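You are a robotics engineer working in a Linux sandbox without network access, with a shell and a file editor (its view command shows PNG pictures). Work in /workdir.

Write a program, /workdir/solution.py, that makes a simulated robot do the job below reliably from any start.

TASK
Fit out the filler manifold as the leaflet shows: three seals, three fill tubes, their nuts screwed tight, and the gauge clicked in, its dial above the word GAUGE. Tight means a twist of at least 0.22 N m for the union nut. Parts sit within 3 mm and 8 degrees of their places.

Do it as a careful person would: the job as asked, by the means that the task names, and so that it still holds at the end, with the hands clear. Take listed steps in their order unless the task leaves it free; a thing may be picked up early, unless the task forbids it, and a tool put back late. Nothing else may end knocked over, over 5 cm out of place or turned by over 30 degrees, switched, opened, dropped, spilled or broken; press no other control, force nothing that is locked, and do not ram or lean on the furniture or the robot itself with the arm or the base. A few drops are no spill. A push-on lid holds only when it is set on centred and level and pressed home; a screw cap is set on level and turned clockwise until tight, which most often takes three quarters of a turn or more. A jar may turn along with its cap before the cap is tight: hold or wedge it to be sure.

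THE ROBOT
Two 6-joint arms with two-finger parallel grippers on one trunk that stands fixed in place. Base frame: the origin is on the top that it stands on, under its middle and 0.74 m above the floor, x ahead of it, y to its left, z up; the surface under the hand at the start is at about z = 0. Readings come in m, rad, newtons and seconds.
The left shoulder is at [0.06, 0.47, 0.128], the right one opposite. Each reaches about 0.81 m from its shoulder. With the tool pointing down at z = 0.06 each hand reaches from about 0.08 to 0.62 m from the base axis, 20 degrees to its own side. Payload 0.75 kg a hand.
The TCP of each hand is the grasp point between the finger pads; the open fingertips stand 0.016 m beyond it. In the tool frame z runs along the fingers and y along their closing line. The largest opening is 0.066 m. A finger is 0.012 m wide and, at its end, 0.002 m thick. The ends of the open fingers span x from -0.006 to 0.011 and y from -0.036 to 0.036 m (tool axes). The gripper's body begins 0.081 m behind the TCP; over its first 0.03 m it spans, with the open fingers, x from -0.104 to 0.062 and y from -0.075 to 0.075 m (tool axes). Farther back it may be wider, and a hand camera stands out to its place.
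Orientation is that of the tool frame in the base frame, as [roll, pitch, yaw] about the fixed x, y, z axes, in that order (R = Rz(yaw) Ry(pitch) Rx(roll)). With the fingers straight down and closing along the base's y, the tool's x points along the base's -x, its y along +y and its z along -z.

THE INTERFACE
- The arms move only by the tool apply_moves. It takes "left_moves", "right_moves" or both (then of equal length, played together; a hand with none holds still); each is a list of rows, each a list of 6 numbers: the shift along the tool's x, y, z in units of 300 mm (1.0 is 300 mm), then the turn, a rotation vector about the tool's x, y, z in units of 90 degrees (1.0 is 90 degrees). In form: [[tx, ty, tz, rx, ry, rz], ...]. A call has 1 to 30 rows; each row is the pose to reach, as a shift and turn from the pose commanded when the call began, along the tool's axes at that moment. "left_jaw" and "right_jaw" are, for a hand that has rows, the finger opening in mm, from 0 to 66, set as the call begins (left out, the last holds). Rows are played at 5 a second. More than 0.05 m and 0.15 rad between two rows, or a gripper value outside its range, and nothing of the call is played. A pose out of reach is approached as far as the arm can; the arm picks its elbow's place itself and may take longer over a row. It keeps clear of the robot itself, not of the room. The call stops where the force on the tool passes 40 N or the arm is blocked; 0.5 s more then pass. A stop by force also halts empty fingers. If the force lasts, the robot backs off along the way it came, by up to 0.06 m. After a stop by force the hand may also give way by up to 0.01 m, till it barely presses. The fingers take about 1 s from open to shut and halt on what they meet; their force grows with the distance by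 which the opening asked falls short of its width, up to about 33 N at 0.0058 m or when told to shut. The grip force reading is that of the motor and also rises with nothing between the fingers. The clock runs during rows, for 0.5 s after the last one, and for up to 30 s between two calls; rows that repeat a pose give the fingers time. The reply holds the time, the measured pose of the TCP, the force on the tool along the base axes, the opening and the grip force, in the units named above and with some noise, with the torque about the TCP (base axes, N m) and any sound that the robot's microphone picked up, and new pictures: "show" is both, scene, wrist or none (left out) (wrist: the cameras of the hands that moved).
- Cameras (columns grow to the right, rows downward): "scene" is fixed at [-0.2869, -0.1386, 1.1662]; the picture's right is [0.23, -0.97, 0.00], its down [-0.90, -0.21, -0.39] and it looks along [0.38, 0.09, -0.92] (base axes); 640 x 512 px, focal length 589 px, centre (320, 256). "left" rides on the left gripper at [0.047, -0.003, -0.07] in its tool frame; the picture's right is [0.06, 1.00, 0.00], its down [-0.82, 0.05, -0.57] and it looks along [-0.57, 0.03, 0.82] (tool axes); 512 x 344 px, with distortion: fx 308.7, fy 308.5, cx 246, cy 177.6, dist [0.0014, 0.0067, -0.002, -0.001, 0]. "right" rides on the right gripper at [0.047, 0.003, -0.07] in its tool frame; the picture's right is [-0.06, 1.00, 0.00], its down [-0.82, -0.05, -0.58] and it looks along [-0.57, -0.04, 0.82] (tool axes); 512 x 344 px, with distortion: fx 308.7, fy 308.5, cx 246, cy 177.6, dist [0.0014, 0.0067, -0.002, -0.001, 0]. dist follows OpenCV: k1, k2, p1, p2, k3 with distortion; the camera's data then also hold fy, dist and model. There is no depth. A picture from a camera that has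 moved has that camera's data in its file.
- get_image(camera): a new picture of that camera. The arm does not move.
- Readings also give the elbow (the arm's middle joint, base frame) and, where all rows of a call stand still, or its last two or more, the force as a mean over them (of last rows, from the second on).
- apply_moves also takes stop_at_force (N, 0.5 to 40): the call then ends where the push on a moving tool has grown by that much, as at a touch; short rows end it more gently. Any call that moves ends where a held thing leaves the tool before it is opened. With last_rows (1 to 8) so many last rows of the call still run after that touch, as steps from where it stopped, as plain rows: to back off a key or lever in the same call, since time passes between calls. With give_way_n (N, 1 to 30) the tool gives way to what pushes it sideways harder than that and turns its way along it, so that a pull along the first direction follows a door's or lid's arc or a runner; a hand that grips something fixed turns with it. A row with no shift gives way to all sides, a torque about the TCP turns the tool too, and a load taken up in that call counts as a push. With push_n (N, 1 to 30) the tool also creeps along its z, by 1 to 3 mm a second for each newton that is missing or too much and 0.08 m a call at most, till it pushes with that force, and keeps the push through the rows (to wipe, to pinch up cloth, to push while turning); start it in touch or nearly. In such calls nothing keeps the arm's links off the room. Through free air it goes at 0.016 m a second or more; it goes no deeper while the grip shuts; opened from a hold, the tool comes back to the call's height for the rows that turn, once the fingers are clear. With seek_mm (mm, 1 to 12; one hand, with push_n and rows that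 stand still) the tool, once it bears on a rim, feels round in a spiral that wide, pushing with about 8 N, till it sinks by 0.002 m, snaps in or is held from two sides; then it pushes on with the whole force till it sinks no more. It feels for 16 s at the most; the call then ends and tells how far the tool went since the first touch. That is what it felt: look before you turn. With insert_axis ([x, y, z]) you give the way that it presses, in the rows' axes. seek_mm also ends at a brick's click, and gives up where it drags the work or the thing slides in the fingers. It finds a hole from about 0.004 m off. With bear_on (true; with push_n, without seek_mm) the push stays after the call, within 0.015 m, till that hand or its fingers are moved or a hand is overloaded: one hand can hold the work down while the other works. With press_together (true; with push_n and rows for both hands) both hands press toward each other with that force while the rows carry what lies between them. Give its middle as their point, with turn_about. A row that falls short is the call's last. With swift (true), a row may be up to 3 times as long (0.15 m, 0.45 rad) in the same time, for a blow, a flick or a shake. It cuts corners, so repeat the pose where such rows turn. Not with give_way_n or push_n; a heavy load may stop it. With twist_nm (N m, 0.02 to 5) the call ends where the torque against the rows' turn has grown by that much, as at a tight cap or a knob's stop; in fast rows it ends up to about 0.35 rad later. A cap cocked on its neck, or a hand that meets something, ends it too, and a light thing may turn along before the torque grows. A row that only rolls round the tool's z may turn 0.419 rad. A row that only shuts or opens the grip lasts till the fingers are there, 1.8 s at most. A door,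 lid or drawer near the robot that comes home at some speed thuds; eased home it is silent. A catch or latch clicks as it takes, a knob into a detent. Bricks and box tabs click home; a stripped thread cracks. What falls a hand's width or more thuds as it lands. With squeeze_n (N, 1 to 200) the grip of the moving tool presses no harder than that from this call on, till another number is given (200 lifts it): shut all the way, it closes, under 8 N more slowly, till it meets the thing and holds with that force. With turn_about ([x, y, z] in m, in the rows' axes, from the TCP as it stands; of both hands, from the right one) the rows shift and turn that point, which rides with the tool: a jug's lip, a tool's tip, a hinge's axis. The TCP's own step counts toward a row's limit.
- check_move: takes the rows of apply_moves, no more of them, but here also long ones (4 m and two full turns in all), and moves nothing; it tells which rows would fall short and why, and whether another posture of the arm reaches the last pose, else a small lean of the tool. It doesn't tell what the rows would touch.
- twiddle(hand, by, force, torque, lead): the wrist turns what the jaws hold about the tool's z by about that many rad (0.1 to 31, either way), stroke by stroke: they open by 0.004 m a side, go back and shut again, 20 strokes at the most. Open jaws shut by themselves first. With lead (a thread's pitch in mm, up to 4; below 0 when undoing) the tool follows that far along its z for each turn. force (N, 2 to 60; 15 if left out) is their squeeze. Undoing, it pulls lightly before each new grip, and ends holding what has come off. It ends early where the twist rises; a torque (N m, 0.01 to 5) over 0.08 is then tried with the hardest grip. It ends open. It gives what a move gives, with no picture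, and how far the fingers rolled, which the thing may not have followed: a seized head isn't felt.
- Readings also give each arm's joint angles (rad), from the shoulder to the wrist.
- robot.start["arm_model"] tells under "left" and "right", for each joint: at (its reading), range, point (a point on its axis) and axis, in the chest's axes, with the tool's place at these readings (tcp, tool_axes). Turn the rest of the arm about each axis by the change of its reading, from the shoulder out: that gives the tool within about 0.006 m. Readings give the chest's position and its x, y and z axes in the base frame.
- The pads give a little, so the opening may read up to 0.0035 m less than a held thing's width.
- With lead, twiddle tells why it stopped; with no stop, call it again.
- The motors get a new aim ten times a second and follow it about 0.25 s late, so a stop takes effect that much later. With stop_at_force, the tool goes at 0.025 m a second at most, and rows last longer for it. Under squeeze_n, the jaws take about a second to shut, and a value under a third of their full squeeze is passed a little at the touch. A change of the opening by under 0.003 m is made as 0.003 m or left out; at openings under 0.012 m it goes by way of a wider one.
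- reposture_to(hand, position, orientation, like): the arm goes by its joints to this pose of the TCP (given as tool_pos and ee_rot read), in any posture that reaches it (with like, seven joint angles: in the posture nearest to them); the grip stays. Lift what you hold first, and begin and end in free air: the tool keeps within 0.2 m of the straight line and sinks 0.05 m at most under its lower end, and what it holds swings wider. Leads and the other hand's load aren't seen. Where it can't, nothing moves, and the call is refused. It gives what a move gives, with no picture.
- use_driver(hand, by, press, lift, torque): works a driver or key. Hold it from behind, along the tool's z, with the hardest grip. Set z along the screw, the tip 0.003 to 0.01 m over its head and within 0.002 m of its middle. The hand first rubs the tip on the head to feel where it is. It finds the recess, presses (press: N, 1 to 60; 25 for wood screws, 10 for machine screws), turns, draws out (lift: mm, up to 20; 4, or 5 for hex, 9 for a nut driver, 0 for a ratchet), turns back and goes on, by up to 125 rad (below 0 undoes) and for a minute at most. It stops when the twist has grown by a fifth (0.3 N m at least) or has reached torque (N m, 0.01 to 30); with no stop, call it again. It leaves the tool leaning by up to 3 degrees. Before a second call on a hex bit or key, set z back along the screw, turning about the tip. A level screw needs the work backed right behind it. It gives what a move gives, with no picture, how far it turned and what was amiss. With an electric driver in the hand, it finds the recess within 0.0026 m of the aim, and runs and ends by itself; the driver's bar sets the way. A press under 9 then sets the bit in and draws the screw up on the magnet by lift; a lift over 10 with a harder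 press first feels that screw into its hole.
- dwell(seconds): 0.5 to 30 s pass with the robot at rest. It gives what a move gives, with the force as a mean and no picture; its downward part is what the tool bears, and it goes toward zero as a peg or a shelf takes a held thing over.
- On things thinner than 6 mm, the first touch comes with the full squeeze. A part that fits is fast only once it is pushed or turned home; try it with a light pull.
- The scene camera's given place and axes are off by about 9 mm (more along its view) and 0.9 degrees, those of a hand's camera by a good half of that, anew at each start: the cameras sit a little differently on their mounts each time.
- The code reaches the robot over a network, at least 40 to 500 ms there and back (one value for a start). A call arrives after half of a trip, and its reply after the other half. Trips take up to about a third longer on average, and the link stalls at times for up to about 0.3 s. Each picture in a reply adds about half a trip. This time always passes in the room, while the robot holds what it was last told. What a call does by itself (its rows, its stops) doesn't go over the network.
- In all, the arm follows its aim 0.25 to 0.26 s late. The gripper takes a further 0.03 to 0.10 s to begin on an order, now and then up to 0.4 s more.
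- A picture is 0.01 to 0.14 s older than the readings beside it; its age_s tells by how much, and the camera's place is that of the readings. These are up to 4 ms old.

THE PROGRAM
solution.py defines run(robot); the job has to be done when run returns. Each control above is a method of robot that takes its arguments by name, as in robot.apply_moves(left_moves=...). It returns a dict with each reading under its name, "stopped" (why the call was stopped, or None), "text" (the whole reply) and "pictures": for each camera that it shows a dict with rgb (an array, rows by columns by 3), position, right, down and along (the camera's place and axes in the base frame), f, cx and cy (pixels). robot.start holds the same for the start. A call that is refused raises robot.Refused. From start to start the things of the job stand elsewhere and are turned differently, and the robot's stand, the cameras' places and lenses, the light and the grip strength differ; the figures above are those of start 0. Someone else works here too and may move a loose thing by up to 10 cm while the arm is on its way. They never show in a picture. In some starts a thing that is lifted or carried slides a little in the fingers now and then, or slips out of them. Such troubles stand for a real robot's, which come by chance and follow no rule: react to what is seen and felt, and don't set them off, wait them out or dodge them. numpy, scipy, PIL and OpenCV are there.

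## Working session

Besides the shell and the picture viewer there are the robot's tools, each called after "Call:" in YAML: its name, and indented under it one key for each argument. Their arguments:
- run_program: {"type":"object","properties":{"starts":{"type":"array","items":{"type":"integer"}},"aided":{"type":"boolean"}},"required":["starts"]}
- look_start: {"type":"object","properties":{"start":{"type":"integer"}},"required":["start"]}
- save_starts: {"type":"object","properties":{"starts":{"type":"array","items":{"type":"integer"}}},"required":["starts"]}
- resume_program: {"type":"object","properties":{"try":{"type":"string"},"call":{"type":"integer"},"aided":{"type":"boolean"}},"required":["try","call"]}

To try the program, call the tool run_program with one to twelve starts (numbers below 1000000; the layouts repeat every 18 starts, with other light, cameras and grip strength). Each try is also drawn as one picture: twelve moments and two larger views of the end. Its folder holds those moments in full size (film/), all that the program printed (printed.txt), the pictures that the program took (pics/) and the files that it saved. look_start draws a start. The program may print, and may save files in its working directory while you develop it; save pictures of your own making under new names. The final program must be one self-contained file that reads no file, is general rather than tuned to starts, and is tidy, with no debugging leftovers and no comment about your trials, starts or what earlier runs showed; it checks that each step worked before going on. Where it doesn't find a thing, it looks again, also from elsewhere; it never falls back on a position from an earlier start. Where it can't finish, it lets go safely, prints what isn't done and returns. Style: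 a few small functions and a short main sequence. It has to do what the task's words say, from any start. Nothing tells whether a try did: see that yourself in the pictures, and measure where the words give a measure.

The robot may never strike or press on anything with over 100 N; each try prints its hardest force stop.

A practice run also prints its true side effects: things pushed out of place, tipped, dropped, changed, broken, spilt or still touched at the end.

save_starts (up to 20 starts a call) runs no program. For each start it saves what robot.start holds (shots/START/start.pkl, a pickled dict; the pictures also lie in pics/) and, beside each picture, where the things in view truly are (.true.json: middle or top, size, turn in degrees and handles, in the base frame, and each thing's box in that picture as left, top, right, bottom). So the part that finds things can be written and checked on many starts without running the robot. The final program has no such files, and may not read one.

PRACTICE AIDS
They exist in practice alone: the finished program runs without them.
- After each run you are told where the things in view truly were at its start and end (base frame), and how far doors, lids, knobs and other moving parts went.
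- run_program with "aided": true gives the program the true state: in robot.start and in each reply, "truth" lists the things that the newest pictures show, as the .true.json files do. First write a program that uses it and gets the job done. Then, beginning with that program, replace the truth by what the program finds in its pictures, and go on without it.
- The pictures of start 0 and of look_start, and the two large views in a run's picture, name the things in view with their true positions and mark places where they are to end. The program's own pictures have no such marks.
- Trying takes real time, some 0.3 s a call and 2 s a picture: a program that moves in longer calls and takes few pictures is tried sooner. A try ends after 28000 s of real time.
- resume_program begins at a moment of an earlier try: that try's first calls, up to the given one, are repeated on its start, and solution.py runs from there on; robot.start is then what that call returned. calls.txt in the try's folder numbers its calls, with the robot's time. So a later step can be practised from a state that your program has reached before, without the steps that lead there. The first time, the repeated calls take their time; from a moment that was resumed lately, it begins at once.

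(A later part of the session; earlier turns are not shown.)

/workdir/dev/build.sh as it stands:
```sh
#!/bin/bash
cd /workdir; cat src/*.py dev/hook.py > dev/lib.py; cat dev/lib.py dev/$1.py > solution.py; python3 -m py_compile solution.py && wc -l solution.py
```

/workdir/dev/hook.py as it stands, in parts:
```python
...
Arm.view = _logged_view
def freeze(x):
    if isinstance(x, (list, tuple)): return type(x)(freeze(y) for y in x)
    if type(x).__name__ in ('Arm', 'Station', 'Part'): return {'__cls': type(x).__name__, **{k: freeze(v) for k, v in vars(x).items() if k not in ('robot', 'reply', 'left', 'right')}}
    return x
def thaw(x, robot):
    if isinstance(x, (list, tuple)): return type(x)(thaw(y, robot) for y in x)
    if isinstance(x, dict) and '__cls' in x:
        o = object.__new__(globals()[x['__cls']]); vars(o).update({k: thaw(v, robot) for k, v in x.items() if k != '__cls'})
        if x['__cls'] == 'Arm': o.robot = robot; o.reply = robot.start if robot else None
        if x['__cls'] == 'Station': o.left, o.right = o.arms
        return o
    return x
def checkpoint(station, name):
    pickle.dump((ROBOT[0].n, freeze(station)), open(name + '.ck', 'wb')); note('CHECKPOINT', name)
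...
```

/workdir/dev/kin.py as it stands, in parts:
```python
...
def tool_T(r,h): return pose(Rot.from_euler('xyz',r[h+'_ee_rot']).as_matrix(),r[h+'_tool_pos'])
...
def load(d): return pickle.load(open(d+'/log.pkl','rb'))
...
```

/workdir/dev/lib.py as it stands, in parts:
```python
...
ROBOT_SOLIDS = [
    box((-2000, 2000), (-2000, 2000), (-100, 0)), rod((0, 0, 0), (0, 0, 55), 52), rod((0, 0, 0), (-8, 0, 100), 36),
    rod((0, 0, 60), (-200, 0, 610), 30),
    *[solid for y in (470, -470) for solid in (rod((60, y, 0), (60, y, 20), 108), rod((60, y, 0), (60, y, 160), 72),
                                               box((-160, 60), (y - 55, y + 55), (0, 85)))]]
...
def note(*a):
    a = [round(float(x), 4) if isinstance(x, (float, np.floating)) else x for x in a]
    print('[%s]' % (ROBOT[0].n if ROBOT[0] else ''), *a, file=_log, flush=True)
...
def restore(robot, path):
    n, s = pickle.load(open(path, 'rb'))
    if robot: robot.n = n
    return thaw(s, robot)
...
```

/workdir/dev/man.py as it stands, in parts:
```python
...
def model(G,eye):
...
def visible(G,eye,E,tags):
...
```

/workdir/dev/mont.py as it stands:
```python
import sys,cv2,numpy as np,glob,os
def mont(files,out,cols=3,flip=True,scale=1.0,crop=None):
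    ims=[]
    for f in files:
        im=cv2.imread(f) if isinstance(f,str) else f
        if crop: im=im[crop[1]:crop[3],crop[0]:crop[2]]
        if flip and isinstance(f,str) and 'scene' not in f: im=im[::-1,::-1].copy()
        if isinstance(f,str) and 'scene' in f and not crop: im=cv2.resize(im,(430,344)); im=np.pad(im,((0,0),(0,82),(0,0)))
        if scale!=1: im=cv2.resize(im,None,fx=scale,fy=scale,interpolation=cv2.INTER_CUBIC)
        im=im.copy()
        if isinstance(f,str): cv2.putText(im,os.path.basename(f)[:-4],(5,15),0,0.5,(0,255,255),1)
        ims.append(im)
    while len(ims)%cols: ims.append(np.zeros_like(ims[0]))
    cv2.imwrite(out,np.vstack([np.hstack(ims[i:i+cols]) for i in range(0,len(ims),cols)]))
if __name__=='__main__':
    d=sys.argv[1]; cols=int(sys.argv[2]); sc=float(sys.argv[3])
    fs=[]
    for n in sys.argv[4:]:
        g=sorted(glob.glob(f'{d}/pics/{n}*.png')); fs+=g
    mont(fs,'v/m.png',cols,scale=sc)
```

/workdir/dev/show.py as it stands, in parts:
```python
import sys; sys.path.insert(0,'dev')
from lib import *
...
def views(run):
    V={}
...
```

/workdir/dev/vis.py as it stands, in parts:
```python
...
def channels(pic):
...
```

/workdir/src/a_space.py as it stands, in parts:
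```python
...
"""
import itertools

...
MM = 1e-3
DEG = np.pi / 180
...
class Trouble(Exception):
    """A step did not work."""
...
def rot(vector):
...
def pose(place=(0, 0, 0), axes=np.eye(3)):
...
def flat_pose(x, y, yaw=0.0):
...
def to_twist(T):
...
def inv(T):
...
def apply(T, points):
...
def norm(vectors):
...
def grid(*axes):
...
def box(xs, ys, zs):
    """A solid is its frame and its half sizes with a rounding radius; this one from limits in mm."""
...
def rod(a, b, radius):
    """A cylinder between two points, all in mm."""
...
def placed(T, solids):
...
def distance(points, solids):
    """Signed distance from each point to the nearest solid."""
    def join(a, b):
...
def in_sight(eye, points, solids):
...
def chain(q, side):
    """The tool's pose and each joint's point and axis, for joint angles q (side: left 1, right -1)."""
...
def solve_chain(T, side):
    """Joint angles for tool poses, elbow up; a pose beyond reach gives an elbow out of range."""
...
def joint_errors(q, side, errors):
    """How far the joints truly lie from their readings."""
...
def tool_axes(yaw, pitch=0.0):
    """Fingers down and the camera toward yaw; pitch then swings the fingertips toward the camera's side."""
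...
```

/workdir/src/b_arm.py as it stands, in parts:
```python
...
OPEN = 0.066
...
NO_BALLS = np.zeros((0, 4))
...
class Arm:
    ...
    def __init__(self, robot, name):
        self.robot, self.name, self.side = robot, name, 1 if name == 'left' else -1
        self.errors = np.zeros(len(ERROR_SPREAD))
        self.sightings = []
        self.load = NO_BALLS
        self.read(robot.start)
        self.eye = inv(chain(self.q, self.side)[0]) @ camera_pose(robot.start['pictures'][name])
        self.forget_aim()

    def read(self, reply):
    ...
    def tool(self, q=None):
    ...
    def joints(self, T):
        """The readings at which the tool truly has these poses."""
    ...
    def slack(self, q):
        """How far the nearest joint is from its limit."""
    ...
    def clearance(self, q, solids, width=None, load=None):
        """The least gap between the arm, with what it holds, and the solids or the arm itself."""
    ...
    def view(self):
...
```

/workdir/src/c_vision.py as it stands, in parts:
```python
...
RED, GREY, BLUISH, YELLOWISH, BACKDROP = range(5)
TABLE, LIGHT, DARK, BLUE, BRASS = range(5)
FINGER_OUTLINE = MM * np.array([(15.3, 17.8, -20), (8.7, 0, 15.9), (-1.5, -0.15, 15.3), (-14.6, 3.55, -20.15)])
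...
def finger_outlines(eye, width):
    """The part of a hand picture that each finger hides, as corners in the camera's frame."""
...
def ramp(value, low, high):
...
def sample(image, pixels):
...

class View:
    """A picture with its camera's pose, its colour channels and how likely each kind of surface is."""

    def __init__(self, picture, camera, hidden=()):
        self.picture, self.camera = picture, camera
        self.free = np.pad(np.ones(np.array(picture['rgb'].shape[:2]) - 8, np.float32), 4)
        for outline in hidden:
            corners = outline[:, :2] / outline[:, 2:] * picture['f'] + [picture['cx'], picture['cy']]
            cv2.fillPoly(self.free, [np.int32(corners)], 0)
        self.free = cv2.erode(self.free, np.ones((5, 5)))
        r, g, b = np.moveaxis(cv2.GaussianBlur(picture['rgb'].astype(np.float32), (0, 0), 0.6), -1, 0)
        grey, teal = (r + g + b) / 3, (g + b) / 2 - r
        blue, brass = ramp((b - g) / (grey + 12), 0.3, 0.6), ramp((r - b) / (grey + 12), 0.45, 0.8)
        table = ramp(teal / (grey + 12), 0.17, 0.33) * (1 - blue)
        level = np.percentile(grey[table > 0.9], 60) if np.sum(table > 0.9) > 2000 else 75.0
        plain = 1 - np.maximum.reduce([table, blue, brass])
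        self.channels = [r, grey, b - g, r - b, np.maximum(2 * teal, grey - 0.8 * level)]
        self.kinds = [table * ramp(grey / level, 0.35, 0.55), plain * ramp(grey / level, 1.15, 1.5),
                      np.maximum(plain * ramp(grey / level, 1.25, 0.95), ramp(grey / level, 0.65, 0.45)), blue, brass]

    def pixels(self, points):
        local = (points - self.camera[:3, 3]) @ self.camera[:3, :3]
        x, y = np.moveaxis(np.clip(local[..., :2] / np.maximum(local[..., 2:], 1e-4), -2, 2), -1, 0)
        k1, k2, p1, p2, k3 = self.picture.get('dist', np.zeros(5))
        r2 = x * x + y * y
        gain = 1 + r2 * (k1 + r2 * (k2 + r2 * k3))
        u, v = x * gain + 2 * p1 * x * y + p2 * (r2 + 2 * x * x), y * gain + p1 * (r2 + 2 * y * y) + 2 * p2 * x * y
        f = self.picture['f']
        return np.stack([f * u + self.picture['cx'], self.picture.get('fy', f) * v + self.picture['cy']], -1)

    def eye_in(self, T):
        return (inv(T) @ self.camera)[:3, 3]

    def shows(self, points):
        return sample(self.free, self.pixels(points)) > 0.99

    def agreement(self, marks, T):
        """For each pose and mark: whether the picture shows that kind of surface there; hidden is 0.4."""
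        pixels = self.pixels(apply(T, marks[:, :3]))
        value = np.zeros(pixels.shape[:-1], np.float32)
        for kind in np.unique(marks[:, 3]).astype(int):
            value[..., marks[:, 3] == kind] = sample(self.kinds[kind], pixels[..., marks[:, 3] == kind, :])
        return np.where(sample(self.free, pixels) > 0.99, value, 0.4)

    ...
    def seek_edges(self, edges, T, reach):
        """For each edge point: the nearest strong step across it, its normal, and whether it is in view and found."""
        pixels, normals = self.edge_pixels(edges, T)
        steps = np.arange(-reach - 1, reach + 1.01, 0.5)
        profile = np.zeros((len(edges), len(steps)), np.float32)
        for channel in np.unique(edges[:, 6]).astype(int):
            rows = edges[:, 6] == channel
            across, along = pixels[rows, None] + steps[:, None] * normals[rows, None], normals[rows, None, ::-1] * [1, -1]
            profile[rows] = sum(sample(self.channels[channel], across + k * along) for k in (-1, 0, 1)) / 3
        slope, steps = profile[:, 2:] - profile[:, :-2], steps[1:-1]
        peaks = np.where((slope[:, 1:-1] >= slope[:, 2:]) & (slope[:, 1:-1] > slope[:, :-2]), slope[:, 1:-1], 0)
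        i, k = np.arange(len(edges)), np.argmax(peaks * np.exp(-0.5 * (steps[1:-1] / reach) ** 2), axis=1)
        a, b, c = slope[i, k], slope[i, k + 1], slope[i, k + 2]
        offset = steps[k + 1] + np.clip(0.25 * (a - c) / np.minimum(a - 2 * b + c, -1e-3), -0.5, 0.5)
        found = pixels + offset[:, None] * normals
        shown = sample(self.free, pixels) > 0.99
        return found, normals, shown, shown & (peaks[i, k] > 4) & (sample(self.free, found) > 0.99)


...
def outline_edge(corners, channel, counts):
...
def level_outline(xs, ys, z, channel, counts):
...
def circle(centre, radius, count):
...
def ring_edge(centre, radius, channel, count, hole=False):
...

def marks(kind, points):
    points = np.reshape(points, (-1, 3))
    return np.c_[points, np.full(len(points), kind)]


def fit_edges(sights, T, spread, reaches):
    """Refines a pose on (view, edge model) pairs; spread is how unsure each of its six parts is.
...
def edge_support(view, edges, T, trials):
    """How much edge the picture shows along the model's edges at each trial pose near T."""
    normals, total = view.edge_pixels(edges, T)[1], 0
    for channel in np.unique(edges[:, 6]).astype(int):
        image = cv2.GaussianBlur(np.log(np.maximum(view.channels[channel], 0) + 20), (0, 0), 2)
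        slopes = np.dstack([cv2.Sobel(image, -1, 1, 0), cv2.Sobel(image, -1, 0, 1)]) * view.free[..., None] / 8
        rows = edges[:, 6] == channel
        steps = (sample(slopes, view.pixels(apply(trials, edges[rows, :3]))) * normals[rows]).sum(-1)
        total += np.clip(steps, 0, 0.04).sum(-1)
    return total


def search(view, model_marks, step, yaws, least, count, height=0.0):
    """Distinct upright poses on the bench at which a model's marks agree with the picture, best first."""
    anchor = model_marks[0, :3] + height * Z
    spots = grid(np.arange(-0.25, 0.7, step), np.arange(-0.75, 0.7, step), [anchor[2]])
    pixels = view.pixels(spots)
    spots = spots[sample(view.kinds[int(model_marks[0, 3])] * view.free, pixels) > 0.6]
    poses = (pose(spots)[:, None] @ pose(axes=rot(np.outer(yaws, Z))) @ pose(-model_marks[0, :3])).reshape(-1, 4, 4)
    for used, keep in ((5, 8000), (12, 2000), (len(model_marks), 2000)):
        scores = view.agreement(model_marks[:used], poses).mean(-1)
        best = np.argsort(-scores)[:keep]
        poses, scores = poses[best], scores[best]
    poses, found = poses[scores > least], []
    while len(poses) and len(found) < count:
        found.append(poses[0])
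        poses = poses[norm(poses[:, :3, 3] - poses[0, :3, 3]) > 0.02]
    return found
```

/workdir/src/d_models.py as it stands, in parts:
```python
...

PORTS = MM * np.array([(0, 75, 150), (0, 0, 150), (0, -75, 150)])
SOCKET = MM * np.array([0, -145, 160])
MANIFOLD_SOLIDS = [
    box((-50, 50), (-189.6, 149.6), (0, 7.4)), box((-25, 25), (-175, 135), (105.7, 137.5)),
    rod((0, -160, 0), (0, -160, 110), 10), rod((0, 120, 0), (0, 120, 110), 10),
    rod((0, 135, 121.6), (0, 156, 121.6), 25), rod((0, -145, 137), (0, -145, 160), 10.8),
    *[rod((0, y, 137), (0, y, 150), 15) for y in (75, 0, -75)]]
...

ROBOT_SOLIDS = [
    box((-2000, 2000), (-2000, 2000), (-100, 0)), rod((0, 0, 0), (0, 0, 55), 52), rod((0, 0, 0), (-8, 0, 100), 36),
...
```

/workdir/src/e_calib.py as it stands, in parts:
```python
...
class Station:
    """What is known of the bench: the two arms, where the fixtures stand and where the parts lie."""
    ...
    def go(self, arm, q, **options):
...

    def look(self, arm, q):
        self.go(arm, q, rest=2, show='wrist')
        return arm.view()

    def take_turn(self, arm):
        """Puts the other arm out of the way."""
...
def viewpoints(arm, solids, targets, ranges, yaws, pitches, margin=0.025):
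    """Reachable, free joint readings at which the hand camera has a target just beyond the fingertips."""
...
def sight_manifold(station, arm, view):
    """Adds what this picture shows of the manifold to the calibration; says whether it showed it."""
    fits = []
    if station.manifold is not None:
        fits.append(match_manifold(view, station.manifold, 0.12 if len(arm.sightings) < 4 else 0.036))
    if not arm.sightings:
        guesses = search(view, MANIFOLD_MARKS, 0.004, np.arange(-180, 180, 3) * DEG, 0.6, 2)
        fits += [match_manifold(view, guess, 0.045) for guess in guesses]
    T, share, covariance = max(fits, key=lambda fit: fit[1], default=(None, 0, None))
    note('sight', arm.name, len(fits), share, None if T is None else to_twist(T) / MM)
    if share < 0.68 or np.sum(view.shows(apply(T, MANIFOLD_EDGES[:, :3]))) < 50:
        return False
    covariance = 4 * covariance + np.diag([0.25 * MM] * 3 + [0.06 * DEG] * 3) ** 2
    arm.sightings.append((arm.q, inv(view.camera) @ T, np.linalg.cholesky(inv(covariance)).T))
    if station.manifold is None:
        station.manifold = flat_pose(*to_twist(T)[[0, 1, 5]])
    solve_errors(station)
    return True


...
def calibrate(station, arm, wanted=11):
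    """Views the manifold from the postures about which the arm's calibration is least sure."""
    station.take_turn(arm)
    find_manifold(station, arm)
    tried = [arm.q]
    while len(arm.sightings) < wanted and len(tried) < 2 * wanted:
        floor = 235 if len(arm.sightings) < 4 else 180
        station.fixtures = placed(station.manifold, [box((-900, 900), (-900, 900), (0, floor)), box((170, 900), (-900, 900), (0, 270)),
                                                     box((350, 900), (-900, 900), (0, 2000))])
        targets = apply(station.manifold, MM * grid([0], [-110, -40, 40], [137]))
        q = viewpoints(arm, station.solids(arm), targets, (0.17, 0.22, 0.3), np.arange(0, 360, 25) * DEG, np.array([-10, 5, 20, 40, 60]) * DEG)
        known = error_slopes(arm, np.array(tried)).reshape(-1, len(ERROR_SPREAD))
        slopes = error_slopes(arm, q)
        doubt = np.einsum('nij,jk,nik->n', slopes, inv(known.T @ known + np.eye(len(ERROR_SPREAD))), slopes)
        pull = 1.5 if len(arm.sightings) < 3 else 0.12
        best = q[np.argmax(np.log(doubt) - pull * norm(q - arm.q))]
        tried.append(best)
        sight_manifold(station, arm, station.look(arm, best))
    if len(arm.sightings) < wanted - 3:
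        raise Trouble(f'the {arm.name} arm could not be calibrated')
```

```bash
cd /workdir; cat > dev/t9.py <<'E'
import sys; sys.path.insert(0,'dev')
from show import *; import kin
for run in ('runs/004_start0','runs/004_start6','runs/007_start0'):
  for h,side in (('left',1),('right',-1)):
    A=[]
    for t,r in kin.load(run):
        if r.get('hand')==h and 'reach' not in r['text']:
            q=solve_chain(kin.tool_T(r,h),side); qc=solve_chain(pose(*r['cmd']),side); T,p,a=chain(q,side)
            F=np.array(r.get(h+'_mean force',r[h+'_ft_force'])); tau=np.cross(a,T[:3,3]-p)@F+a@np.array(r[h+'_wrist_torque']); e=np.zeros(22); e[6:10]=1
            if abs(qc-q).max()<0.06: A.append((qc-q,tau,joint_errors(q,side,e)))
    if len(A)<10: continue
    A=np.array(A); out=[]
    for j in range(6):
        M=np.c_[A[:,0,j],A[:,2,j],np.ones(len(A))]; o=least_squares(lambda x:M@x-A[:,1,j],np.zeros(3),loss='soft_l1',f_scale=0.1); out.append('%d: k %.0f g %.2f c %.2f rms %.2f/%.2f lag %.0f..%.0f'%(j,*o.x,o.fun.std(),A[:,1,j].std(),*np.percentile(A[:,0,j],[10,90])*1e3))
    print(run,h,len(A)); print('   '+'\n   '.join(out))
E
python3 dev/t9.py
```

```text
runs/004_start0 left 29
   0: k 13 g 0.00 c 0.08 rms 0.25/0.26 lag -9..0
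   1: k 49 g 0.16 c 0.00 rms 1.13/1.00 lag -22..1
   2: k -276 g -9.33 c 36.08 rms 2.18/3.17 lag -17..7
   3: k -14 g 0.57 c 0.21 rms 0.15/0.17 lag 9..16
   4: k 103 g 1.95 c 1.66 rms 2.09/1.98 lag -11..-0
   5: k 1 g 0.00 c 0.00 rms 0.03/0.03 lag -10..2
runs/004_start6 left 29
   0: k 2 g 0.00 c 0.11 rms 0.28/0.28 lag -7..1
   1: k 29 g 0.12 c -0.01 rms 0.89/0.80 lag -27..3
   2: k -341 g -5.68 c 21.96 rms 1.47/2.83 lag -16..6
   3: k -10 g 0.29 c 0.13 rms 0.11/0.12 lag 9..19
   4: k 248 g -5.88 c 1.37 rms 1.75/1.85 lag -7..4
   5: k -0 g -0.06 c -0.01 rms 0.03/0.03 lag -11..2
runs/007_start0 right 117
   0: k -38 g -2.00 c -0.07 rms 0.22/0.24 lag -5..1
   1: k 54 g -0.62 c 5.15 rms 0.94/1.00 lag -26..-4
   2: k -388 g 15.01 c -58.37 rms 1.57/2.95 lag -8..9
   3: k -25 g 3.03 c -0.05 rms 0.11/0.12 lag 8..12
   4: k 271 g 6.85 c 0.97 rms 1.82/1.87 lag -8..0
   5: k -3 g 1.48 c -0.01 rms 0.02/0.02 lag -5..1
```

```bash
cd /workdir; python3 - <<'E'
s=open('/workdir/src/c_vision.py').read()
s=s.replace('''def marks(kind, points):''','''def silhouette(points, eye, channel, count, dark=False):
    """Edge points round the outline that a convex body shows to the eye."""
    facing = Rotation.align_vectors([Z], [points.mean(0) - eye])[0].apply(points - eye)
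    hull = cv2.convexHull(np.float32(facing[:, :2] / facing[:, 2:]), clockwise=not dark, returnPoints=False)[:, 0]
    sides = points[np.roll(hull, -1)] - points[hull]
    lengths = norm(facing[np.roll(hull, -1), :2] - facing[hull, :2])
    spots = np.interp((np.arange(count) + 0.5) / count * lengths.sum(), np.r_[0, np.cumsum(lengths)], np.arange(len(hull) + 1))
    side = spots.astype(int)
    return np.c_[points[hull[side]] + (spots - side)[:, None] * sides[side], sides[side] / norm(sides[side])[:, None], np.full(count, channel)]


def lathe(*rings):
    """Points on a round body from (radius, height) pairs in mm."""
    return np.vstack([circle((0, 0, z), radius, 48) for radius, z in rings])


def near_side(edges, eye):
    return edges[((eye - edges[:, :3]) * edges[:, :3])[:, :2].sum(1) > 0]


def marks(kind, points):''')
open('/workdir/src/c_vision.py','w').write(s)
s=open('/workdir/src/d_models.py').read()
s=s.replace("rod((0, 135, 121.6), (0, 156, 121.6), 25)","rod((0, 135, 123), (0, 152, 123), 13), rod((0, 152, 123), (0, 158, 123), 26)")
s=s.replace('''PORTS = MM''','''Model = collections.namedtuple('Model', 'name marks edges solids step yaws')
FULL_TURN = np.arange(-180, 180, 5) * DEG
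HALF_TURN = np.arange(-90, 90, 3) * DEG

PORTS = MM''')
s+='''def visible(edges, solids):
    return lambda eye: edges[in_sight(eye, edges[:, :3], solids)]


RACK_SOLIDS = [box((-110, 110), (-35, 35), (0, 4.6)), box((-88, 88), (-18, 18), (0, 50.3))]
RACK_HOLES = MM * grid([-65, 0, 65], [0], [5.5])
RACK = Model('tube rack', np.vstack([
    marks(LIGHT, MM * grid([32, -32], [0], [50])), marks(LIGHT, MM * grid([-80, 80], [-10, 10], [50])),
    marks(LIGHT, MM * grid([-75, 0, 75], [-29, 29], [4])), marks(LIGHT, MM * grid([-103, 103], [0], [4])),
    marks(TABLE, MM * grid([-90, -30, 30, 90], [-47, 47], [0])), marks(TABLE, MM * grid([-121, 121], [-20, 20], [0]))]),
    visible(np.vstack([level_outline((-110.2, 110.2), (-35.2, 35.2), 4.6, RED, (20, 8)),
                       level_outline((-88, 88), (-18, 18), 50.3, RED, (20, 6))]), RACK_SOLIDS), RACK_SOLIDS, 0.005, HALF_TURN)

STAND_SOLIDS = [box((-35, 35), (-35, 35), (0, 5)), rod((0, 0, 0), (0, 0, 30.5), 16)]
STAND = Model('gauge stand', np.vstack([
    marks(DARK, MM * np.array([0, 0, 29])), marks(LIGHT, circle((0, 0, 30), 11, 6)),
    marks(LIGHT, MM * np.array([(28, 0, 5), (0, 28, 5), (-28, 0, 5), (0, -28, 5)])), marks(TABLE, circle((0, 0, 0), 50, 8))]),
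    visible(np.vstack([level_outline((-34.5, 34.5), (-34.5, 34.5), 4.7, RED, [8]), ring_edge((0, 0, 30.6), 5.3, GREY, 8, hole=True)]),
            STAND_SOLIDS), STAND_SOLIDS, 0.002, HALF_TURN[:30:2])

# The leaflet's frame is on its lower edge; it leans back toward +x.
LEAFLET_FACE = pose(axes=rot(29 * DEG * Y))
LEAFLET = Model('leaflet', np.vstack([
    marks(LIGHT, MM * np.array([6, 0, 10])), marks(TABLE, MM * grid([-14], [0, 70, -70], [0])),
    marks(LIGHT, MM * grid([6], [70, -70, 140, -140, 200, -200], [10])), marks(TABLE, MM * grid([-14], [140, -140, 200, -200], [0])),
    marks(LIGHT, apply(LEAFLET_FACE, MM * grid([0], [-200, -100, 0, 100, 200], [60, 140]))),
    marks(TABLE, MM * grid([0, 15], [-228, 228], [0]))]),
    lambda eye: outline_edge([(14, 210, 25), (0, 210, 0), (0, -210, 0), (14, -210, 25)], RED, (4, 30, 4, 0)),
    [box((0, 195), (-215, 215), (0, 6)), *placed(LEAFLET_FACE, [box((-2, 30), (-215, 215), (0, 305))]),
     box((100, 195), (-215, 215), (0, 170))], 0.008, FULL_TURN)


def seal_edges(eye):
    return np.vstack([silhouette(lathe((11, 0.6), (12, 1.8), (12, 9.5), (11.3, 10)), eye, BLUISH, 32),
                      near_side(ring_edge((0, 0, 10), 6.8, BLUISH, 20, hole=True), eye)])


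SEAL = Model('seal', np.vstack([marks(BLUE, circle((0, 0, 10), 9.5, 8)), marks(BLUE, circle((0, 0, 5), 9.5, 4))]),
             seal_edges, [rod((0, 0, 0), (0, 0, 10), 12)], 0.002, [0])

NUT = Model('nut', np.vstack([marks(LIGHT, circle((0, 0, 24), 13, 4)), marks(DARK, circle((0, 0, 24), 2, 3)),
                              marks(LIGHT, circle((0, 0, 24), 16, 6)), marks(TABLE, circle((0, 0, 12), 36, 8))]),
            lambda eye: np.vstack([ring_edge((0, 0, 24), 19.4, RED, 32), near_side(ring_edge((0, 0, 24), 7, RED, 20, hole=True), eye)]),
            [rod((0, 0, 0), (0, 0, 24), 20)], 0.002, [0])

# A tube's frame is at its lower end.
TUBE_SOLIDS = [rod((0, 0, 0), (0, 0, 165), 6), rod((0, 0, 136), (0, 0, 140), 12)]
TUBE = Model('tube', np.vstack([marks(DARK, MM * np.array([0, 0, 165])), marks(LIGHT, circle((0, 0, 140), 9.5, 6))]),
             visible(np.vstack([ring_edge((0, 0, 165.5), 3.7, GREY, 12, hole=True), ring_edge((0, 0, 140.2), 12, RED, 24)]), TUBE_SOLIDS),
             TUBE_SOLIDS, 0.002, [0])

# The gauge's frame is under the middle of its case as it lies on the bench, with the stem toward +x.
ALONG_STEM = pose(12 * MM * Z, rot(Y * np.pi / 2))
GAUGE_SOLIDS = [rod((0, 0, 0), (0, 0, 24), 25), rod((24, 0, 12), (39, 0, 12), 8.5), rod((39, 0, 12), (54, 0, 12), 4)]
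GAUGE_BODIES = [(lathe((24.3, 0), (25, 1), (25, 23), (24.3, 24)), BACKDROP, 36),
                (apply(ALONG_STEM, np.vstack([circle((0, 0, z), 9.8, 6) for z in (24, 39)])), YELLOWISH, 24),
                (apply(ALONG_STEM, lathe((4, 39), (4, 50), (2.6, 54))), YELLOWISH, 24)]


def gauge_edges(eye):
    outlines = []
    for i, (points, channel, count) in enumerate(GAUGE_BODIES):
        edges = silhouette(points, eye, channel, count, dark=i == 0)
        behind = edges[:, :3] + 0.012 * (edges[:, :3] - eye) / norm(edges[:, :3] - eye)[:, None]
        outlines.append(edges[in_sight(eye, behind, GAUGE_SOLIDS[:i] + GAUGE_SOLIDS[i + 1:])])
    return np.vstack(outlines)


GAUGE = Model('gauge', np.vstack([
    marks(BRASS, MM * np.array([(32, 0, 19), (47, 0, 13)])), marks(DARK, circle((0, 0, 24), 18, 8)),
    marks(BRASS, MM * np.array([(29, 0, 19), (35, 0, 17), (43, 0, 13), (51, 0, 12)])), marks(DARK, circle((0, 0, 24), 8, 3))]),
    gauge_edges, GAUGE_SOLIDS, 0.002, FULL_TURN)


class Part:
    def __init__(self, model, T):
        self.model, self.pose, self.fitted = model, T, False

    def solids(self):
        return placed(self.pose, self.model.solids)


'''
open('/workdir/src/d_models.py','w').write(s)
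s=open('/workdir/src/a_space.py').read()
s=s.replace("import itertools","import collections\nimport itertools")
open('/workdir/src/a_space.py','w').write(s)
E
cat > src/f_survey.py <<'E'
# ---------------------------------------------------------------- finding things

ON_BENCH = [4 * MM, 4 * MM, 1.5 * MM, 0.01, 0.01, 0.1]


def find_fixture(model, views):
    """The pose of a fixture that agrees best with all the pictures together, or None."""
    guesses = [T for view in views for T in search(view, model.marks, model.step, model.yaws, 0.62, 12)]
    if not guesses:
        return None
    support = sum(np.maximum((view.agreement(model.marks, np.array(guesses)) - 0.4).mean(-1), 0) ** 2 for view in views)
    T = guesses[np.argmax(support)]
    good = [view for view in views if view.agreement(model.marks, T).mean() > 0.6]
    T, share, covariance = fit_edges([(view, model.edges) for view in good], T, [0.01, 0.02, MM, 1e-4, 1e-4, 0.06], (10, 6, 4, 2.5))
    best = max(view.agreement(model.marks, T).mean() for view in good)
    note('fixture', model.name, len(good), share, best, to_twist(T) / MM, np.sqrt(np.diag(covariance))[:2] / MM)
    return T if share > 0.45 and best > 0.72 and covariance[0, 0] + covariance[1, 1] < (3 * MM) ** 2 else None


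def find_parts(model, view, fixtures):
    """Poses of the parts of one kind that this picture shows lying on the bench."""
    found = []
    for guess in search(view, model.marks, model.step, model.yaws, 0.68, 6):
        T, share, _ = fit_edges([(view, model.edges)], guess, ON_BENCH[:3] + [0.08 if model is GAUGE else 0.01] * 2 + [0.1], (5, 3, 2.5))
        middle = apply(T, model.marks[:2, :3])
        if share > 0.6 and view.agreement(model.marks, T).mean() > 0.68 and in_sight(view.camera[:3, 3], middle, fixtures).all():
            found.append(T)
    return found


E
dev/build.sh x1; cat > dev/t10.py <<'E'
import sys; sys.path.insert(0,'dev')
from show import *; import json
for s in (0,9,13):
    run=f'runs/010_start{s}'; st=restore(None,run+'/cal2.ck'); V=[]
    for n,v in views(run).items():
        a=st.left if v.name=='left' else st.right
        if abs(v.eye-a.eye).max()<1e-9: v.camera=a.tool(v.q)@a.eye; V.append(v)
    for m in (RACK,STAND,LEAFLET):
        t=time.time(); T=find_fixture(m,V); print('   time',round(time.time()-t,1),T is not None)
    truth=json.load(open(f'shots/{s}/pics/000_scene.true.json'))['things']
    M0=flat_pose(*{0:(.21,-.01),9:(.06,.04),13:(.21,.04)}[s])@inv(st.manifold)
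    for m,name in ((SEAL,'tube seal'),(NUT,'union nut'),(GAUGE,'pressure gauge')):
        t=time.time(); C=np.array([t['centre'][:2] for t in truth if t['name']==name]); out={}
        for v in V:
            for T in find_parts(m,v,placed(st.manifold,MANIFOLD_SOLIDS)):
                p=(M0@T)[:2,3]; d=norm(C-p); k=np.argmin(d); out.setdefault(int(k) if d[k]<0.025 else 'false',[]).append(round(float(d[k]/MM),1) if d[k]<.025 else (v.n,p.round(2)))
        print(m.name,round(time.time()-t,1),out)
E
python3 dev/t10.py
```

```text
951 solution.py
[] fixture tube rack 11 0.292 0.6676 [  202.98    -91.362     1.642    -0.002    -0.007 -1563.494] [0.123 0.062]
   time 3.3 False
[] fixture gauge stand 8 0.2251 0.7861 [  101.506  -308.261    -4.71     -0.        0.    -1115.973] [0.317 0.239]
   time 1.9 False
[] fixture leaflet 15 0.6127 0.788 [168.71  -20.396   6.973  -0.001  -0.      7.8  ] [0.212 1.702]
   time 1.8 True
seal 0.4 {0: [0.4, 0.3, 0.1, 0.4, 0.9, 0.3, 0.4, 1.0, 0.6], 1: [0.6, 0.3, 0.6], 2: [0.5, 0.4]}
nut 1.0 {1: [0.1, 0.5, 0.1, 0.4, 0.6, 0.6, 0.6, 0.6], 2: [0.2, 0.5, 0.3, 0.1, 0.1], 0: [0.4, 0.3, 0.7, 0.6, 0.4, 0.2, 0.5, 0.5]}
gauge 0.8 {}
[] fixture tube rack 7 0.7597 0.7496 [ 52.154 310.562   0.146   0.003  -0.004  -5.153] [0.075 0.082]
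   time 2.4 True
[] fixture gauge stand 18 0.247 0.876 [ 176.199  -91.473   -5.86    -0.003   -0.    -278.49 ] [0.116 0.095]
   time 1.8 False
[] fixture leaflet 13 0.447 0.7759 [ 111.501   40.949    6.377    0.       0.003 3138.486] [0.293 0.573]
   time 1.3 False
seal 0.5 {0: [1.3, 0.1, 0.4, 0.4, 0.6, 0.6, 0.4, 1.1, 0.7, 0.3, 1.3, 0.9, 1.1, 0.5, 1.4, 0.7, 0.4], 2: [2.5, 0.6, 0.8, 1.3, 0.5, 0.5, 1.2, 1.6, 1.3, 1.2, 1.4, 0.8, 1.4, 0.4, 0.9, 1.1, 0.8], 1: [0.5, 0.5, 0.4, 0.9, 0.7, 0.3, 0.5, 0.6, 1.5, 1.1, 0.8, 1.0, 0.9]}
nut 1.0 {1: [0.5, 0.4, 0.2, 1.5, 0.4, 0.2, 0.7, 0.5, 0.2, 0.9, 0.6, 0.8, 1.2, 0.8, 0.9, 0.7, 0.8, 2.4], 2: [0.4, 0.5, 0.7, 0.9, 0.6, 0.4, 0.8], 0: [0.3, 0.5, 0.5, 0.7, 0.8, 0.2, 0.4]}
gauge 0.8 {0: [11.7, 15.1, 12.5, 13.2]}
[] fixture tube rack 3 0.3243 0.6872 [  194.35    -39.689     3.298    -0.001     0.002 -1572.353] [0.263 0.144]
   time 3.4 False
[] fixture gauge stand 17 0.2236 0.7867 [ 360.486  -10.613   -5.45     0.      -0.003 -711.16 ] [0.145 0.128]
   time 2.3 False
[] fixture leaflet 8 0.6715 0.6878 [159.386  56.499   6.765  -0.002   0.     -2.533] [0.277 0.369]
   time 1.9 False
seal 0.5 {2: [1.0, 0.8, 0.5], 1: [1.7, 1.1, 2.2, 0.5, 1.5, 2.0, 0.6, 0.8, 1.5, 1.0, 1.2], 0: [2.1, 2.3]}
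nut 1.0 {2: [0.8, 0.8, 1.7, 0.4, 0.4, 0.4, 2.4, 0.3, 0.3, 1.1, 0.1, 1.0, 0.2, 1.4, 0.2, 0.2, 0.8], 0: [0.4, 0.7, 0.4, 1.2, 0.3, 0.3, 1.1, 0.9, 1.5, 0.7, 0.4, 0.3], 1: [0.2, 1.2, 1.0]}
gauge 1.2 {0: [16.0, 14.5, 14.7, 15.6, 15.0, 17.0, 15.1, 16.4, 16.5, 15.5, 17.4, 20.4, 17.3, 16.5, 15.7, 15.7]}
```

```bash
cd /workdir; python3 - <<'E'
s=open('/workdir/src/c_vision.py').read()
a=s.index('class View:'); b=s.index('    def pixels(self, points):')
s=s[:a]+'''class View:
    """A picture with its camera's pose; what the fingers hide is masked."""

    def __init__(self, picture, camera, hidden=()):
        self.picture, self.camera, self.hidden = picture, camera, list(hidden)
        free = np.pad(np.ones(np.array(picture['rgb'].shape[:2]) - 4, np.uint8), 2)
        for outline in hidden:
            corners = outline[:, :2] / outline[:, 2:] * picture['f'] + [picture['cx'], picture['cy']]
            cv2.fillPoly(free, [np.int32(corners)], 0)
        self.free = cv2.erode(free, np.ones((5, 5)))

    @functools.lru_cache(8)
    def layers(self):
        """The channels in which edges are sought, and how likely each kind of surface is."""
        r, g, b = np.moveaxis(cv2.GaussianBlur(self.picture['rgb'].astype(np.float32), (0, 0), 0.6), -1, 0)
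        grey, teal = (r + g + b) / 3, (g + b) / 2 - r
        blue, brass = ramp((b - g) / (grey + 12), 0.3, 0.6), ramp((r - b) / (grey + 12), 0.45, 0.8)
        table = ramp(teal / (grey + 12), 0.17, 0.33) * (1 - blue)
        level = float(np.percentile(grey[table > 0.9], 60)) if np.sum(table > 0.9) > 2000 else 75.0
        plain = 1 - np.maximum.reduce([table, blue, brass])
        dark = np.maximum(plain * ramp(grey / level, 1.25, 0.95), ramp(grey / level, 0.65, 0.45))
        return ([r, grey, b - g, r - b, np.maximum(2 * teal, grey - 0.8 * level)],
                [table * ramp(grey / level, 0.35, 0.55), plain * ramp(grey / level, 1.15, 1.5), dark, blue, brass])

    def without(self, solids):
        """The same view with known solids masked too."""
        outlines = []
        for frame, size in solids:
            corners = grid([-1, 1], [-1, 1], np.linspace(-1, 1, 9)) * (size[:3] + [size[3], size[3], 0])
            corners = apply(inv(self.camera) @ frame, corners)
            corners = corners[corners[:, 2] > 0.02]
            if len(corners):
                outlines.append(corners[cv2.convexHull(np.float32(corners[:, :2] / corners[:, 2:]), returnPoints=False)[:, 0]])
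        return View(self.picture, self.camera, self.hidden + outlines)

'''+s[b:]
s=s.replace("sample(self.free, self.pixels(points)) > 0.99","sample(self.free, self.pixels(points)) > 0").replace("sample(self.free, pixels) > 0.99","sample(self.free, pixels) > 0").replace("sample(self.free, found) > 0.99","sample(self.free, found) > 0")
s=s.replace("self.kinds[kind]","self.layers()[1][kind]").replace("self.channels[channel]","self.layers()[0][channel]").replace("view.channels[channel]","view.layers()[0][channel]").replace("view.kinds[int(model_marks[0, 3])]","view.layers()[1][int(model_marks[0, 3])]")
open('/workdir/src/c_vision.py','w').write(s)
s=open('/workdir/src/a_space.py').read()
s=s.replace("import itertools","import functools\nimport itertools")
open('/workdir/src/a_space.py','w').write(s)

s=open('/workdir/src/e_calib.py').read()
s=s.replace("arm.sightings.append((arm.q, inv(view.camera) @ T, np.linalg.cholesky(inv(covariance)).T))","arm.sightings.append((arm.q, inv(view.camera) @ T, np.linalg.cholesky(inv(covariance)).T))\n    arm.pictures.append(view.picture)")
open('/workdir/src/e_calib.py','w').write(s)
s=open('/workdir/src/b_arm.py').read()
s=s.replace("        self.sightings = []\n","        self.sightings, self.pictures = [], []\n")
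open('/workdir/src/b_arm.py','w').write(s)
E
cat > src/f_survey.py <<'E'
# ---------------------------------------------------------------- finding things

NEEDED = ((SEAL, 3), (NUT, 3), (GAUGE, 1))


def find_fixture(model, views, known):
    """The pose of a fixture that agrees best with all the pictures together, or None."""
    views = [view.without(known) for view in views]
    guesses = np.array([T for view in views for T in search(view, model.marks, model.step, model.yaws, 0.62, 12)])
    if not len(guesses):
        return None
    scores = np.array([view.agreement(model.marks, guesses).mean(-1) for view in views])
    best = np.argmax((np.maximum(scores - 0.4, 0) ** 3).sum(0))
    good = [views[i] for i in np.argsort(-scores[:, best])[:6] if scores[i, best] > 0.55]
    T, share, covariance = fit_edges([(view, model.edges) for view in good], guesses[best], [0.01, 0.02, MM, 1e-4, 1e-4, 0.06], (10, 6, 4, 2.5))
    score = max(view.agreement(model.marks, T).mean() for view in good)
    note('fixture', model.name, len(good), share, score, to_twist(T) / MM, np.sqrt(np.diag(covariance))[:2] / MM)
    return T if share > 0.45 and score > 0.72 and covariance[0, 0] + covariance[1, 1] < (3 * MM) ** 2 else None


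def find_parts(model, view, fixtures):
    """Poses of the parts of one kind that this picture shows lying on the bench."""
    found, lean = [], 0.08 if model is GAUGE else 0.01
    for guess in search(view, model.marks, model.step, model.yaws, 0.68, 6):
        T, share, _ = fit_edges([(view, model.edges)], guess, [4 * MM, 4 * MM, 1.5 * MM, lean, lean, 0.1], (5, 3, 2.5))
        clear = in_sight(view.camera[:3, 3], apply(T, model.marks[:2, :3]), fixtures).all()
        if share > 0.6 and view.agreement(model.marks, T).mean() > 0.68 and clear:
            found.append(T)
    return found


def note_parts(station, view):
    """Adds the loose parts that a picture shows and that are not known yet."""
    for model, _ in NEEDED:
        for T in find_parts(model, view, placed(station.manifold, MANIFOLD_SOLIDS)):
            if all(norm(part.pose[:3, 3] - T[:3, 3]) > 0.02 for part in station.parts):
                station.parts.append(Part(model, T))


def sweep(station, views, near=None):
    """Yields new views of the bench, each of what has been seen least so far."""
    cells = apply(station.manifold, grid(np.arange(-0.27, 0.33, 0.025), np.arange(-0.55, 0.5, 0.025), [0.01]))
    hiding = placed(station.manifold, MANIFOLD_SOLIDS) + ROBOT_SOLIDS[1:]
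    cells = cells[distance(cells, hiding) > 0.01]
    worth = np.ones(len(cells)) if near is None else 0.02 + np.exp(-(norm(cells - near) / 0.12) ** 2)
    arm, views = station.right, list(views)
    for _ in range(16):
        for view in views:
            close = view.shows(cells) & (norm(cells - view.camera[:3, 3]) < 0.55)
            worth[close] *= np.where(in_sight(view.camera[:3, 3], cells[close], hiding), 0.25, 0.7)
        choices = []
        for other in station.arms:
            targets = cells[np.random.default_rng(len(views)).choice(len(cells), 14, p=worth / worth.sum())]
            q = viewpoints(other, station.solids(other, other_arm=False), targets, (0.33, 0.42), FULL_TURN[::6], np.array([0, 25, 45]) * DEG)
            local = apply(inv(other.tool(q) @ other.eye), cells)
            frame = View(other.pictures[0], pose(), finger_outlines(other.eye, OPEN))
            gain = (frame.shows(local) & (norm(local) < 0.5)) @ worth / (1 + 0.12 * norm(q - other.q)) * (1 if other is arm else 0.7)
            choices += [(gain.max(), other, q[np.argmax(gain)])] if len(q) else []
        _, arm, q = max(choices, key=lambda choice: choice[0])
        station.take_turn(arm)
        views = [station.look(arm, q, jaw=OPEN)]
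        yield views[0]


def survey(station):
    """Finds the rack, the stand, the leaflet and the loose parts, and from then on plans round them."""
    views = [View(picture, arm.tool(q) @ arm.eye, finger_outlines(arm.eye, OPEN))
             for arm in station.arms for picture, (q, _, _) in zip(arm.pictures, arm.sightings)]
    for view in views:
        note_parts(station, view)
    found, known = {}, placed(station.manifold, MANIFOLD_SOLIDS)
    for view in sweep(station, views):
        note_parts(station, view)
        views = views[-11:] + [view]
        for model in (RACK, LEAFLET, STAND):
            masked = known + ROBOT_SOLIDS[1:] + [solid for part in station.parts for solid in part.solids()]
            if model.name not in found and search(view.without(masked), model.marks, model.step, model.yaws, 0.7, 1):
                T = find_fixture(model, views, masked)
                if T is not None:
                    found[model.name] = T
                    known = known + placed(T, model.solids)
        note('survey', list(found), [part.model.name for part in station.parts])
        if len(found) == 3 and all(sum(part.model is model for part in station.parts) >= count for model, count in NEEDED):
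            break
    if RACK.name not in found or LEAFLET.name not in found:
        raise Trouble('the tube rack or the leaflet was not found')
    station.fixtures = known + placed(station.manifold, [box((390, 900), (-900, 900), (0, 2000))])
    station.stand = found.get(STAND.name)
    station.parts += [Part(TUBE, found[RACK.name] @ pose(hole)) for hole in RACK_HOLES]


E
python3 - <<'E'
s=open('/workdir/src/e_calib.py').read()
s=s.replace("""    def look(self, arm, q):
        self.go(arm, q, rest=2, show='wrist')""","""    def look(self, arm, q, **options):
        self.go(arm, q, rest=2, show='wrist', **options)""")
open('/workdir/src/e_calib.py','w').write(s)
s=open('/workdir/dev/hook.py').read()
s=s.replace("def freeze(x):\n","def freeze(x):\n    if isinstance(x, Model): return {'__model': x.name}\n").replace("def thaw(x, robot):\n","def thaw(x, robot):\n    if isinstance(x, dict) and '__model' in x: return [m for m in (SEAL, NUT, TUBE, GAUGE) if m.name == x['__model']][0]\n")
open('/workdir/dev/hook.py','w').write(s)
E
cat > dev/x1.py <<'E'
@harness
def run(robot):
    st = Station(robot)
    for arm in (st.right, st.left):
        calibrate(st, arm); note(arm.name, arm.errors / MM)
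    checkpoint(st, 'cal')
    survey(st)
    for p in st.parts: note(p.model.name, to_twist(p.pose) / MM)
    checkpoint(st, 'survey')
E
dev/build.sh x1; python3 - <<'E'
import sys; sys.path.insert(0,'dev')
from show import *; import lib
for s in (0,9,13):
    run=f'runs/010_start{s}'; st=restore(None,run+'/cal2.ck'); V=[]
    for n,v in views(run).items():
        a=st.left if v.name=='left' else st.right
        if abs(v.eye-a.eye).max()<1e-9: v.camera=a.tool(v.q)@a.eye; V.append(v); note_parts(st,v); a.pictures=[v.picture]
    known=placed(st.manifold, MANIFOLD_SOLIDS)+ROBOT_SOLIDS[1:] + [solid for part in st.parts for solid in part.solids()]
    for m in (RACK,LEAFLET,STAND):
        t=time.time(); T=find_fixture(m,V,known); print('   time',round(time.time()-t,1),T is not None)
        if T is not None: known+=placed(T,m.solids)
    def look(arm,q,**k): arm.q=q; print(arm.name,q,arm.tool()[:3,3]); return View(V[0].picture,arm.tool()@arm.eye,finger_outlines(arm.eye,OPEN))
    st.look=look; st.take_turn=lambda a:0; t=time.time()
    if s==0: list(itertools.islice(sweep(st,V),4)); print(time.time()-t)
E
```

```text
1034 solution.py
[] fixture tube rack 6 0.3318 0.7044 [  408.522  -272.428     0.271    -0.003    -0.002 -1545.31 ] [0.233 0.238]
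   time 2.1 False
[] fixture leaflet 2 0.8923 0.8417 [648.352  91.845  -0.453   0.     -0.      6.906] [1.818 2.181]
   time 1.2 True
[] fixture gauge stand 4 0.9495 0.9326 [  281.016  -389.441     0.228    -0.       -0.001 -1560.294] [0.291 0.142]
   time 0.8 True
right [ 0.244  0.092  1.124 -0.449  2.054 -1.486] [ 0.416 -0.462  0.344]
left [-0.13  -0.45   1.875  0.71   1.434  1.92 ] [0.349 0.379 0.327]
left [ 0.242 -0.007  1.217  0.421  1.824  1.901] [0.39  0.309 0.354]
right [ 0.306 -0.162  1.421 -0.437  2.041 -1.408] [ 0.341 -0.462  0.344]
0.17251324653625488
[] fixture tube rack 6 0.7994 0.7569 [ 52.174 310.47    0.415   0.004  -0.001  -4.527] [0.084 0.085]
   time 1.7 True
[] fixture leaflet 2 0.8689 0.8754 [487.384  89.674   1.843   0.001   0.      0.371] [ 1.199 19.999]
   time 0.8 False
[] fixture gauge stand 3 0.9434 0.7158 [  120.247  -339.742     0.756     0.       -0.    -1571.454] [0.27  0.176]
   time 0.7 False
[] fixture tube rack 6 0.8889 0.7621 [200.688 310.067  -0.193  -0.007  -0.004  -2.714] [0.099 0.089]
   time 2.6 True
[] fixture leaflet 3 0.7802 0.8454 [640.658 113.862   0.071  -0.      0.     -3.199] [ 1.948 19.999]
   time 1.2 False
[] fixture gauge stand 6 0.9292 0.9466 [  268.77   -340.385     0.018    -0.006    -0.003 -1567.144] [0.256 0.092]
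   time 1.0 True
```

```bash
cd /workdir; python3 - <<'E'
s=open('/workdir/src/f_survey.py').read()
a=s.index("    best = np.argmax((np.maximum(scores"); b=s.index("def find_parts")
s=s[:a]+'''    for best in np.argsort(-(np.maximum(scores - 0.4, 0) ** 3).sum(0))[:12:3]:
        good = [(views[i], model.edges) for i in np.argsort(-scores[:, best])[:6] if scores[i, best] > 0.55]
        T, share, covariance = fit_edges(good, guesses[best], [0.01, 0.02, MM, 1e-4, 1e-4, 0.06], (12, 8, 4, 2.5))
        score = max(view.agreement(model.marks, T).mean() for view, _ in good)
        note('fixture', model.name, len(good), share, score, to_twist(T) / MM, np.sqrt(np.diag(covariance))[:2] / MM)
        if share > 0.6 and score > 0.66 and covariance[0, 0] + covariance[1, 1] < (3 * MM) ** 2:
            return T
    return None


'''+s[b:]
s=s.replace("found, known = {}, placed(station.manifold, MANIFOLD_SOLIDS)","found, known = {}, placed(station.manifold, MANIFOLD_SOLIDS + [WALL])").replace("known + placed(station.manifold, [box((390, 900), (-900, 900), (0, 2000))])","known").replace("(RACK, LEAFLET, STAND)","(LEAFLET, RACK, STAND)").replace("model.yaws, 0.7, 1)","model.yaws, 0.64, 1)")
open('/workdir/src/f_survey.py','w').write(s)
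s=open('/workdir/src/d_models.py').read()
s=s.replace("0.008, FULL_TURN)","0.008, HALF_TURN[12:-12])").replace("ROBOT_SOLIDS = [","WALL = box((390, 900), (-1500, 1500), (0, 1200))\nROBOT_SOLIDS = [")
open('/workdir/src/d_models.py','w').write(s)
s=open('/workdir/src/e_calib.py').read()
s=s.replace("""box((170, 900), (-900, 900), (0, 270)),
                                                     box((350, 900), (-900, 900), (0, 2000))])""","box((170, 900), (-900, 900), (0, 270)), WALL])")
open('/workdir/src/e_calib.py','w').write(s)
s=open('/workdir/src/c_vision.py').read()
s=s.replace("grid([-1, 1], [-1, 1], np.linspace(-1, 1, 9))","grid(*[np.linspace(-1, 1, 7)] * 3)")
s=s.replace("cv2.fillPoly(free, [np.int32(corners)], 0)","cv2.fillPoly(free, [np.int32(corners.clip(-30000, 30000))], 0)")
open('/workdir/src/c_vision.py','w').write(s)
E
cat > src/g_handle.py <<'E'
# ---------------------------------------------------------------- handling parts

PAD = MM * np.array([3, 0, 12])
TIP_CORNERS = FINGER_OUTLINE[1:3]


def upright_grip(pitch, lowest):
    """The tool's pose on an upright round part: pads on its axis, fingertips down to the given height."""
    axes = tool_axes(0, pitch)
    drop = ((TIP_CORNERS - PAD) @ np.swapaxes(axes, -1, -2))[..., 2].min(-1)
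    return pose((lowest - drop)[..., None] * Z - axes @ PAD, axes)


def raised(T, height):
    return pose(height * Z) @ T


def merit(station, arm, tools, heights, width, but, load=NO_BALLS):
    """How good each tool pose is for going straight up and down: free of things and within reach."""
    worst = np.full(len(tools), 0.0)
    table, *solids = station.solids(arm, but, other_arm=False)
    for height in heights:
        q = arm.joints(raised(tools, height))
        score = np.where(arm.slack(q) > 0.02, np.minimum(arm.slack(q) - 0.25, 0) * 2, -np.inf)
        ok = np.isfinite(score + worst)
        room = arm.clearance(q[ok], solids + placed(pose(-0.015 * Z), [table]), width, load)
        score[ok] += np.where(room > 0.003, np.minimum(room - 0.015, 0) * 60, -np.inf)
        worst = np.minimum(worst, score)
    return worst


def in_hand(arm, model, held, spread=(3 * MM, 1.5 * MM, 3 * MM, 0.03, 0.1, 0.02)):
    """Measures the pose of the held part in the tool's frame from the newest picture."""
    view = arm.view()
    T, share, covariance = fit_edges([(view, model.edges)], arm.tool() @ held, spread, (12, 8, 4, 2.5))
    note('in hand', share, to_twist(inv(held) @ inv(arm.tool()) @ T) / MM, np.sqrt(np.diag(covariance)) / MM, 'w', arm.width)
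    return inv(arm.tool()) @ T, share


E
cat > dev/x1.py <<'E'
@harness
def run(robot):
    st = Station(robot)
    for arm in (st.right, st.left):
        calibrate(st, arm); note(arm.name, arm.errors / MM)
    checkpoint(st, 'cal')
    survey(st)
    for p in st.parts: note(p.model.name, to_twist(p.pose) / MM)
    checkpoint(st, 'survey')
E
dev/build.sh x1
```

```text
1075 solution.py
```

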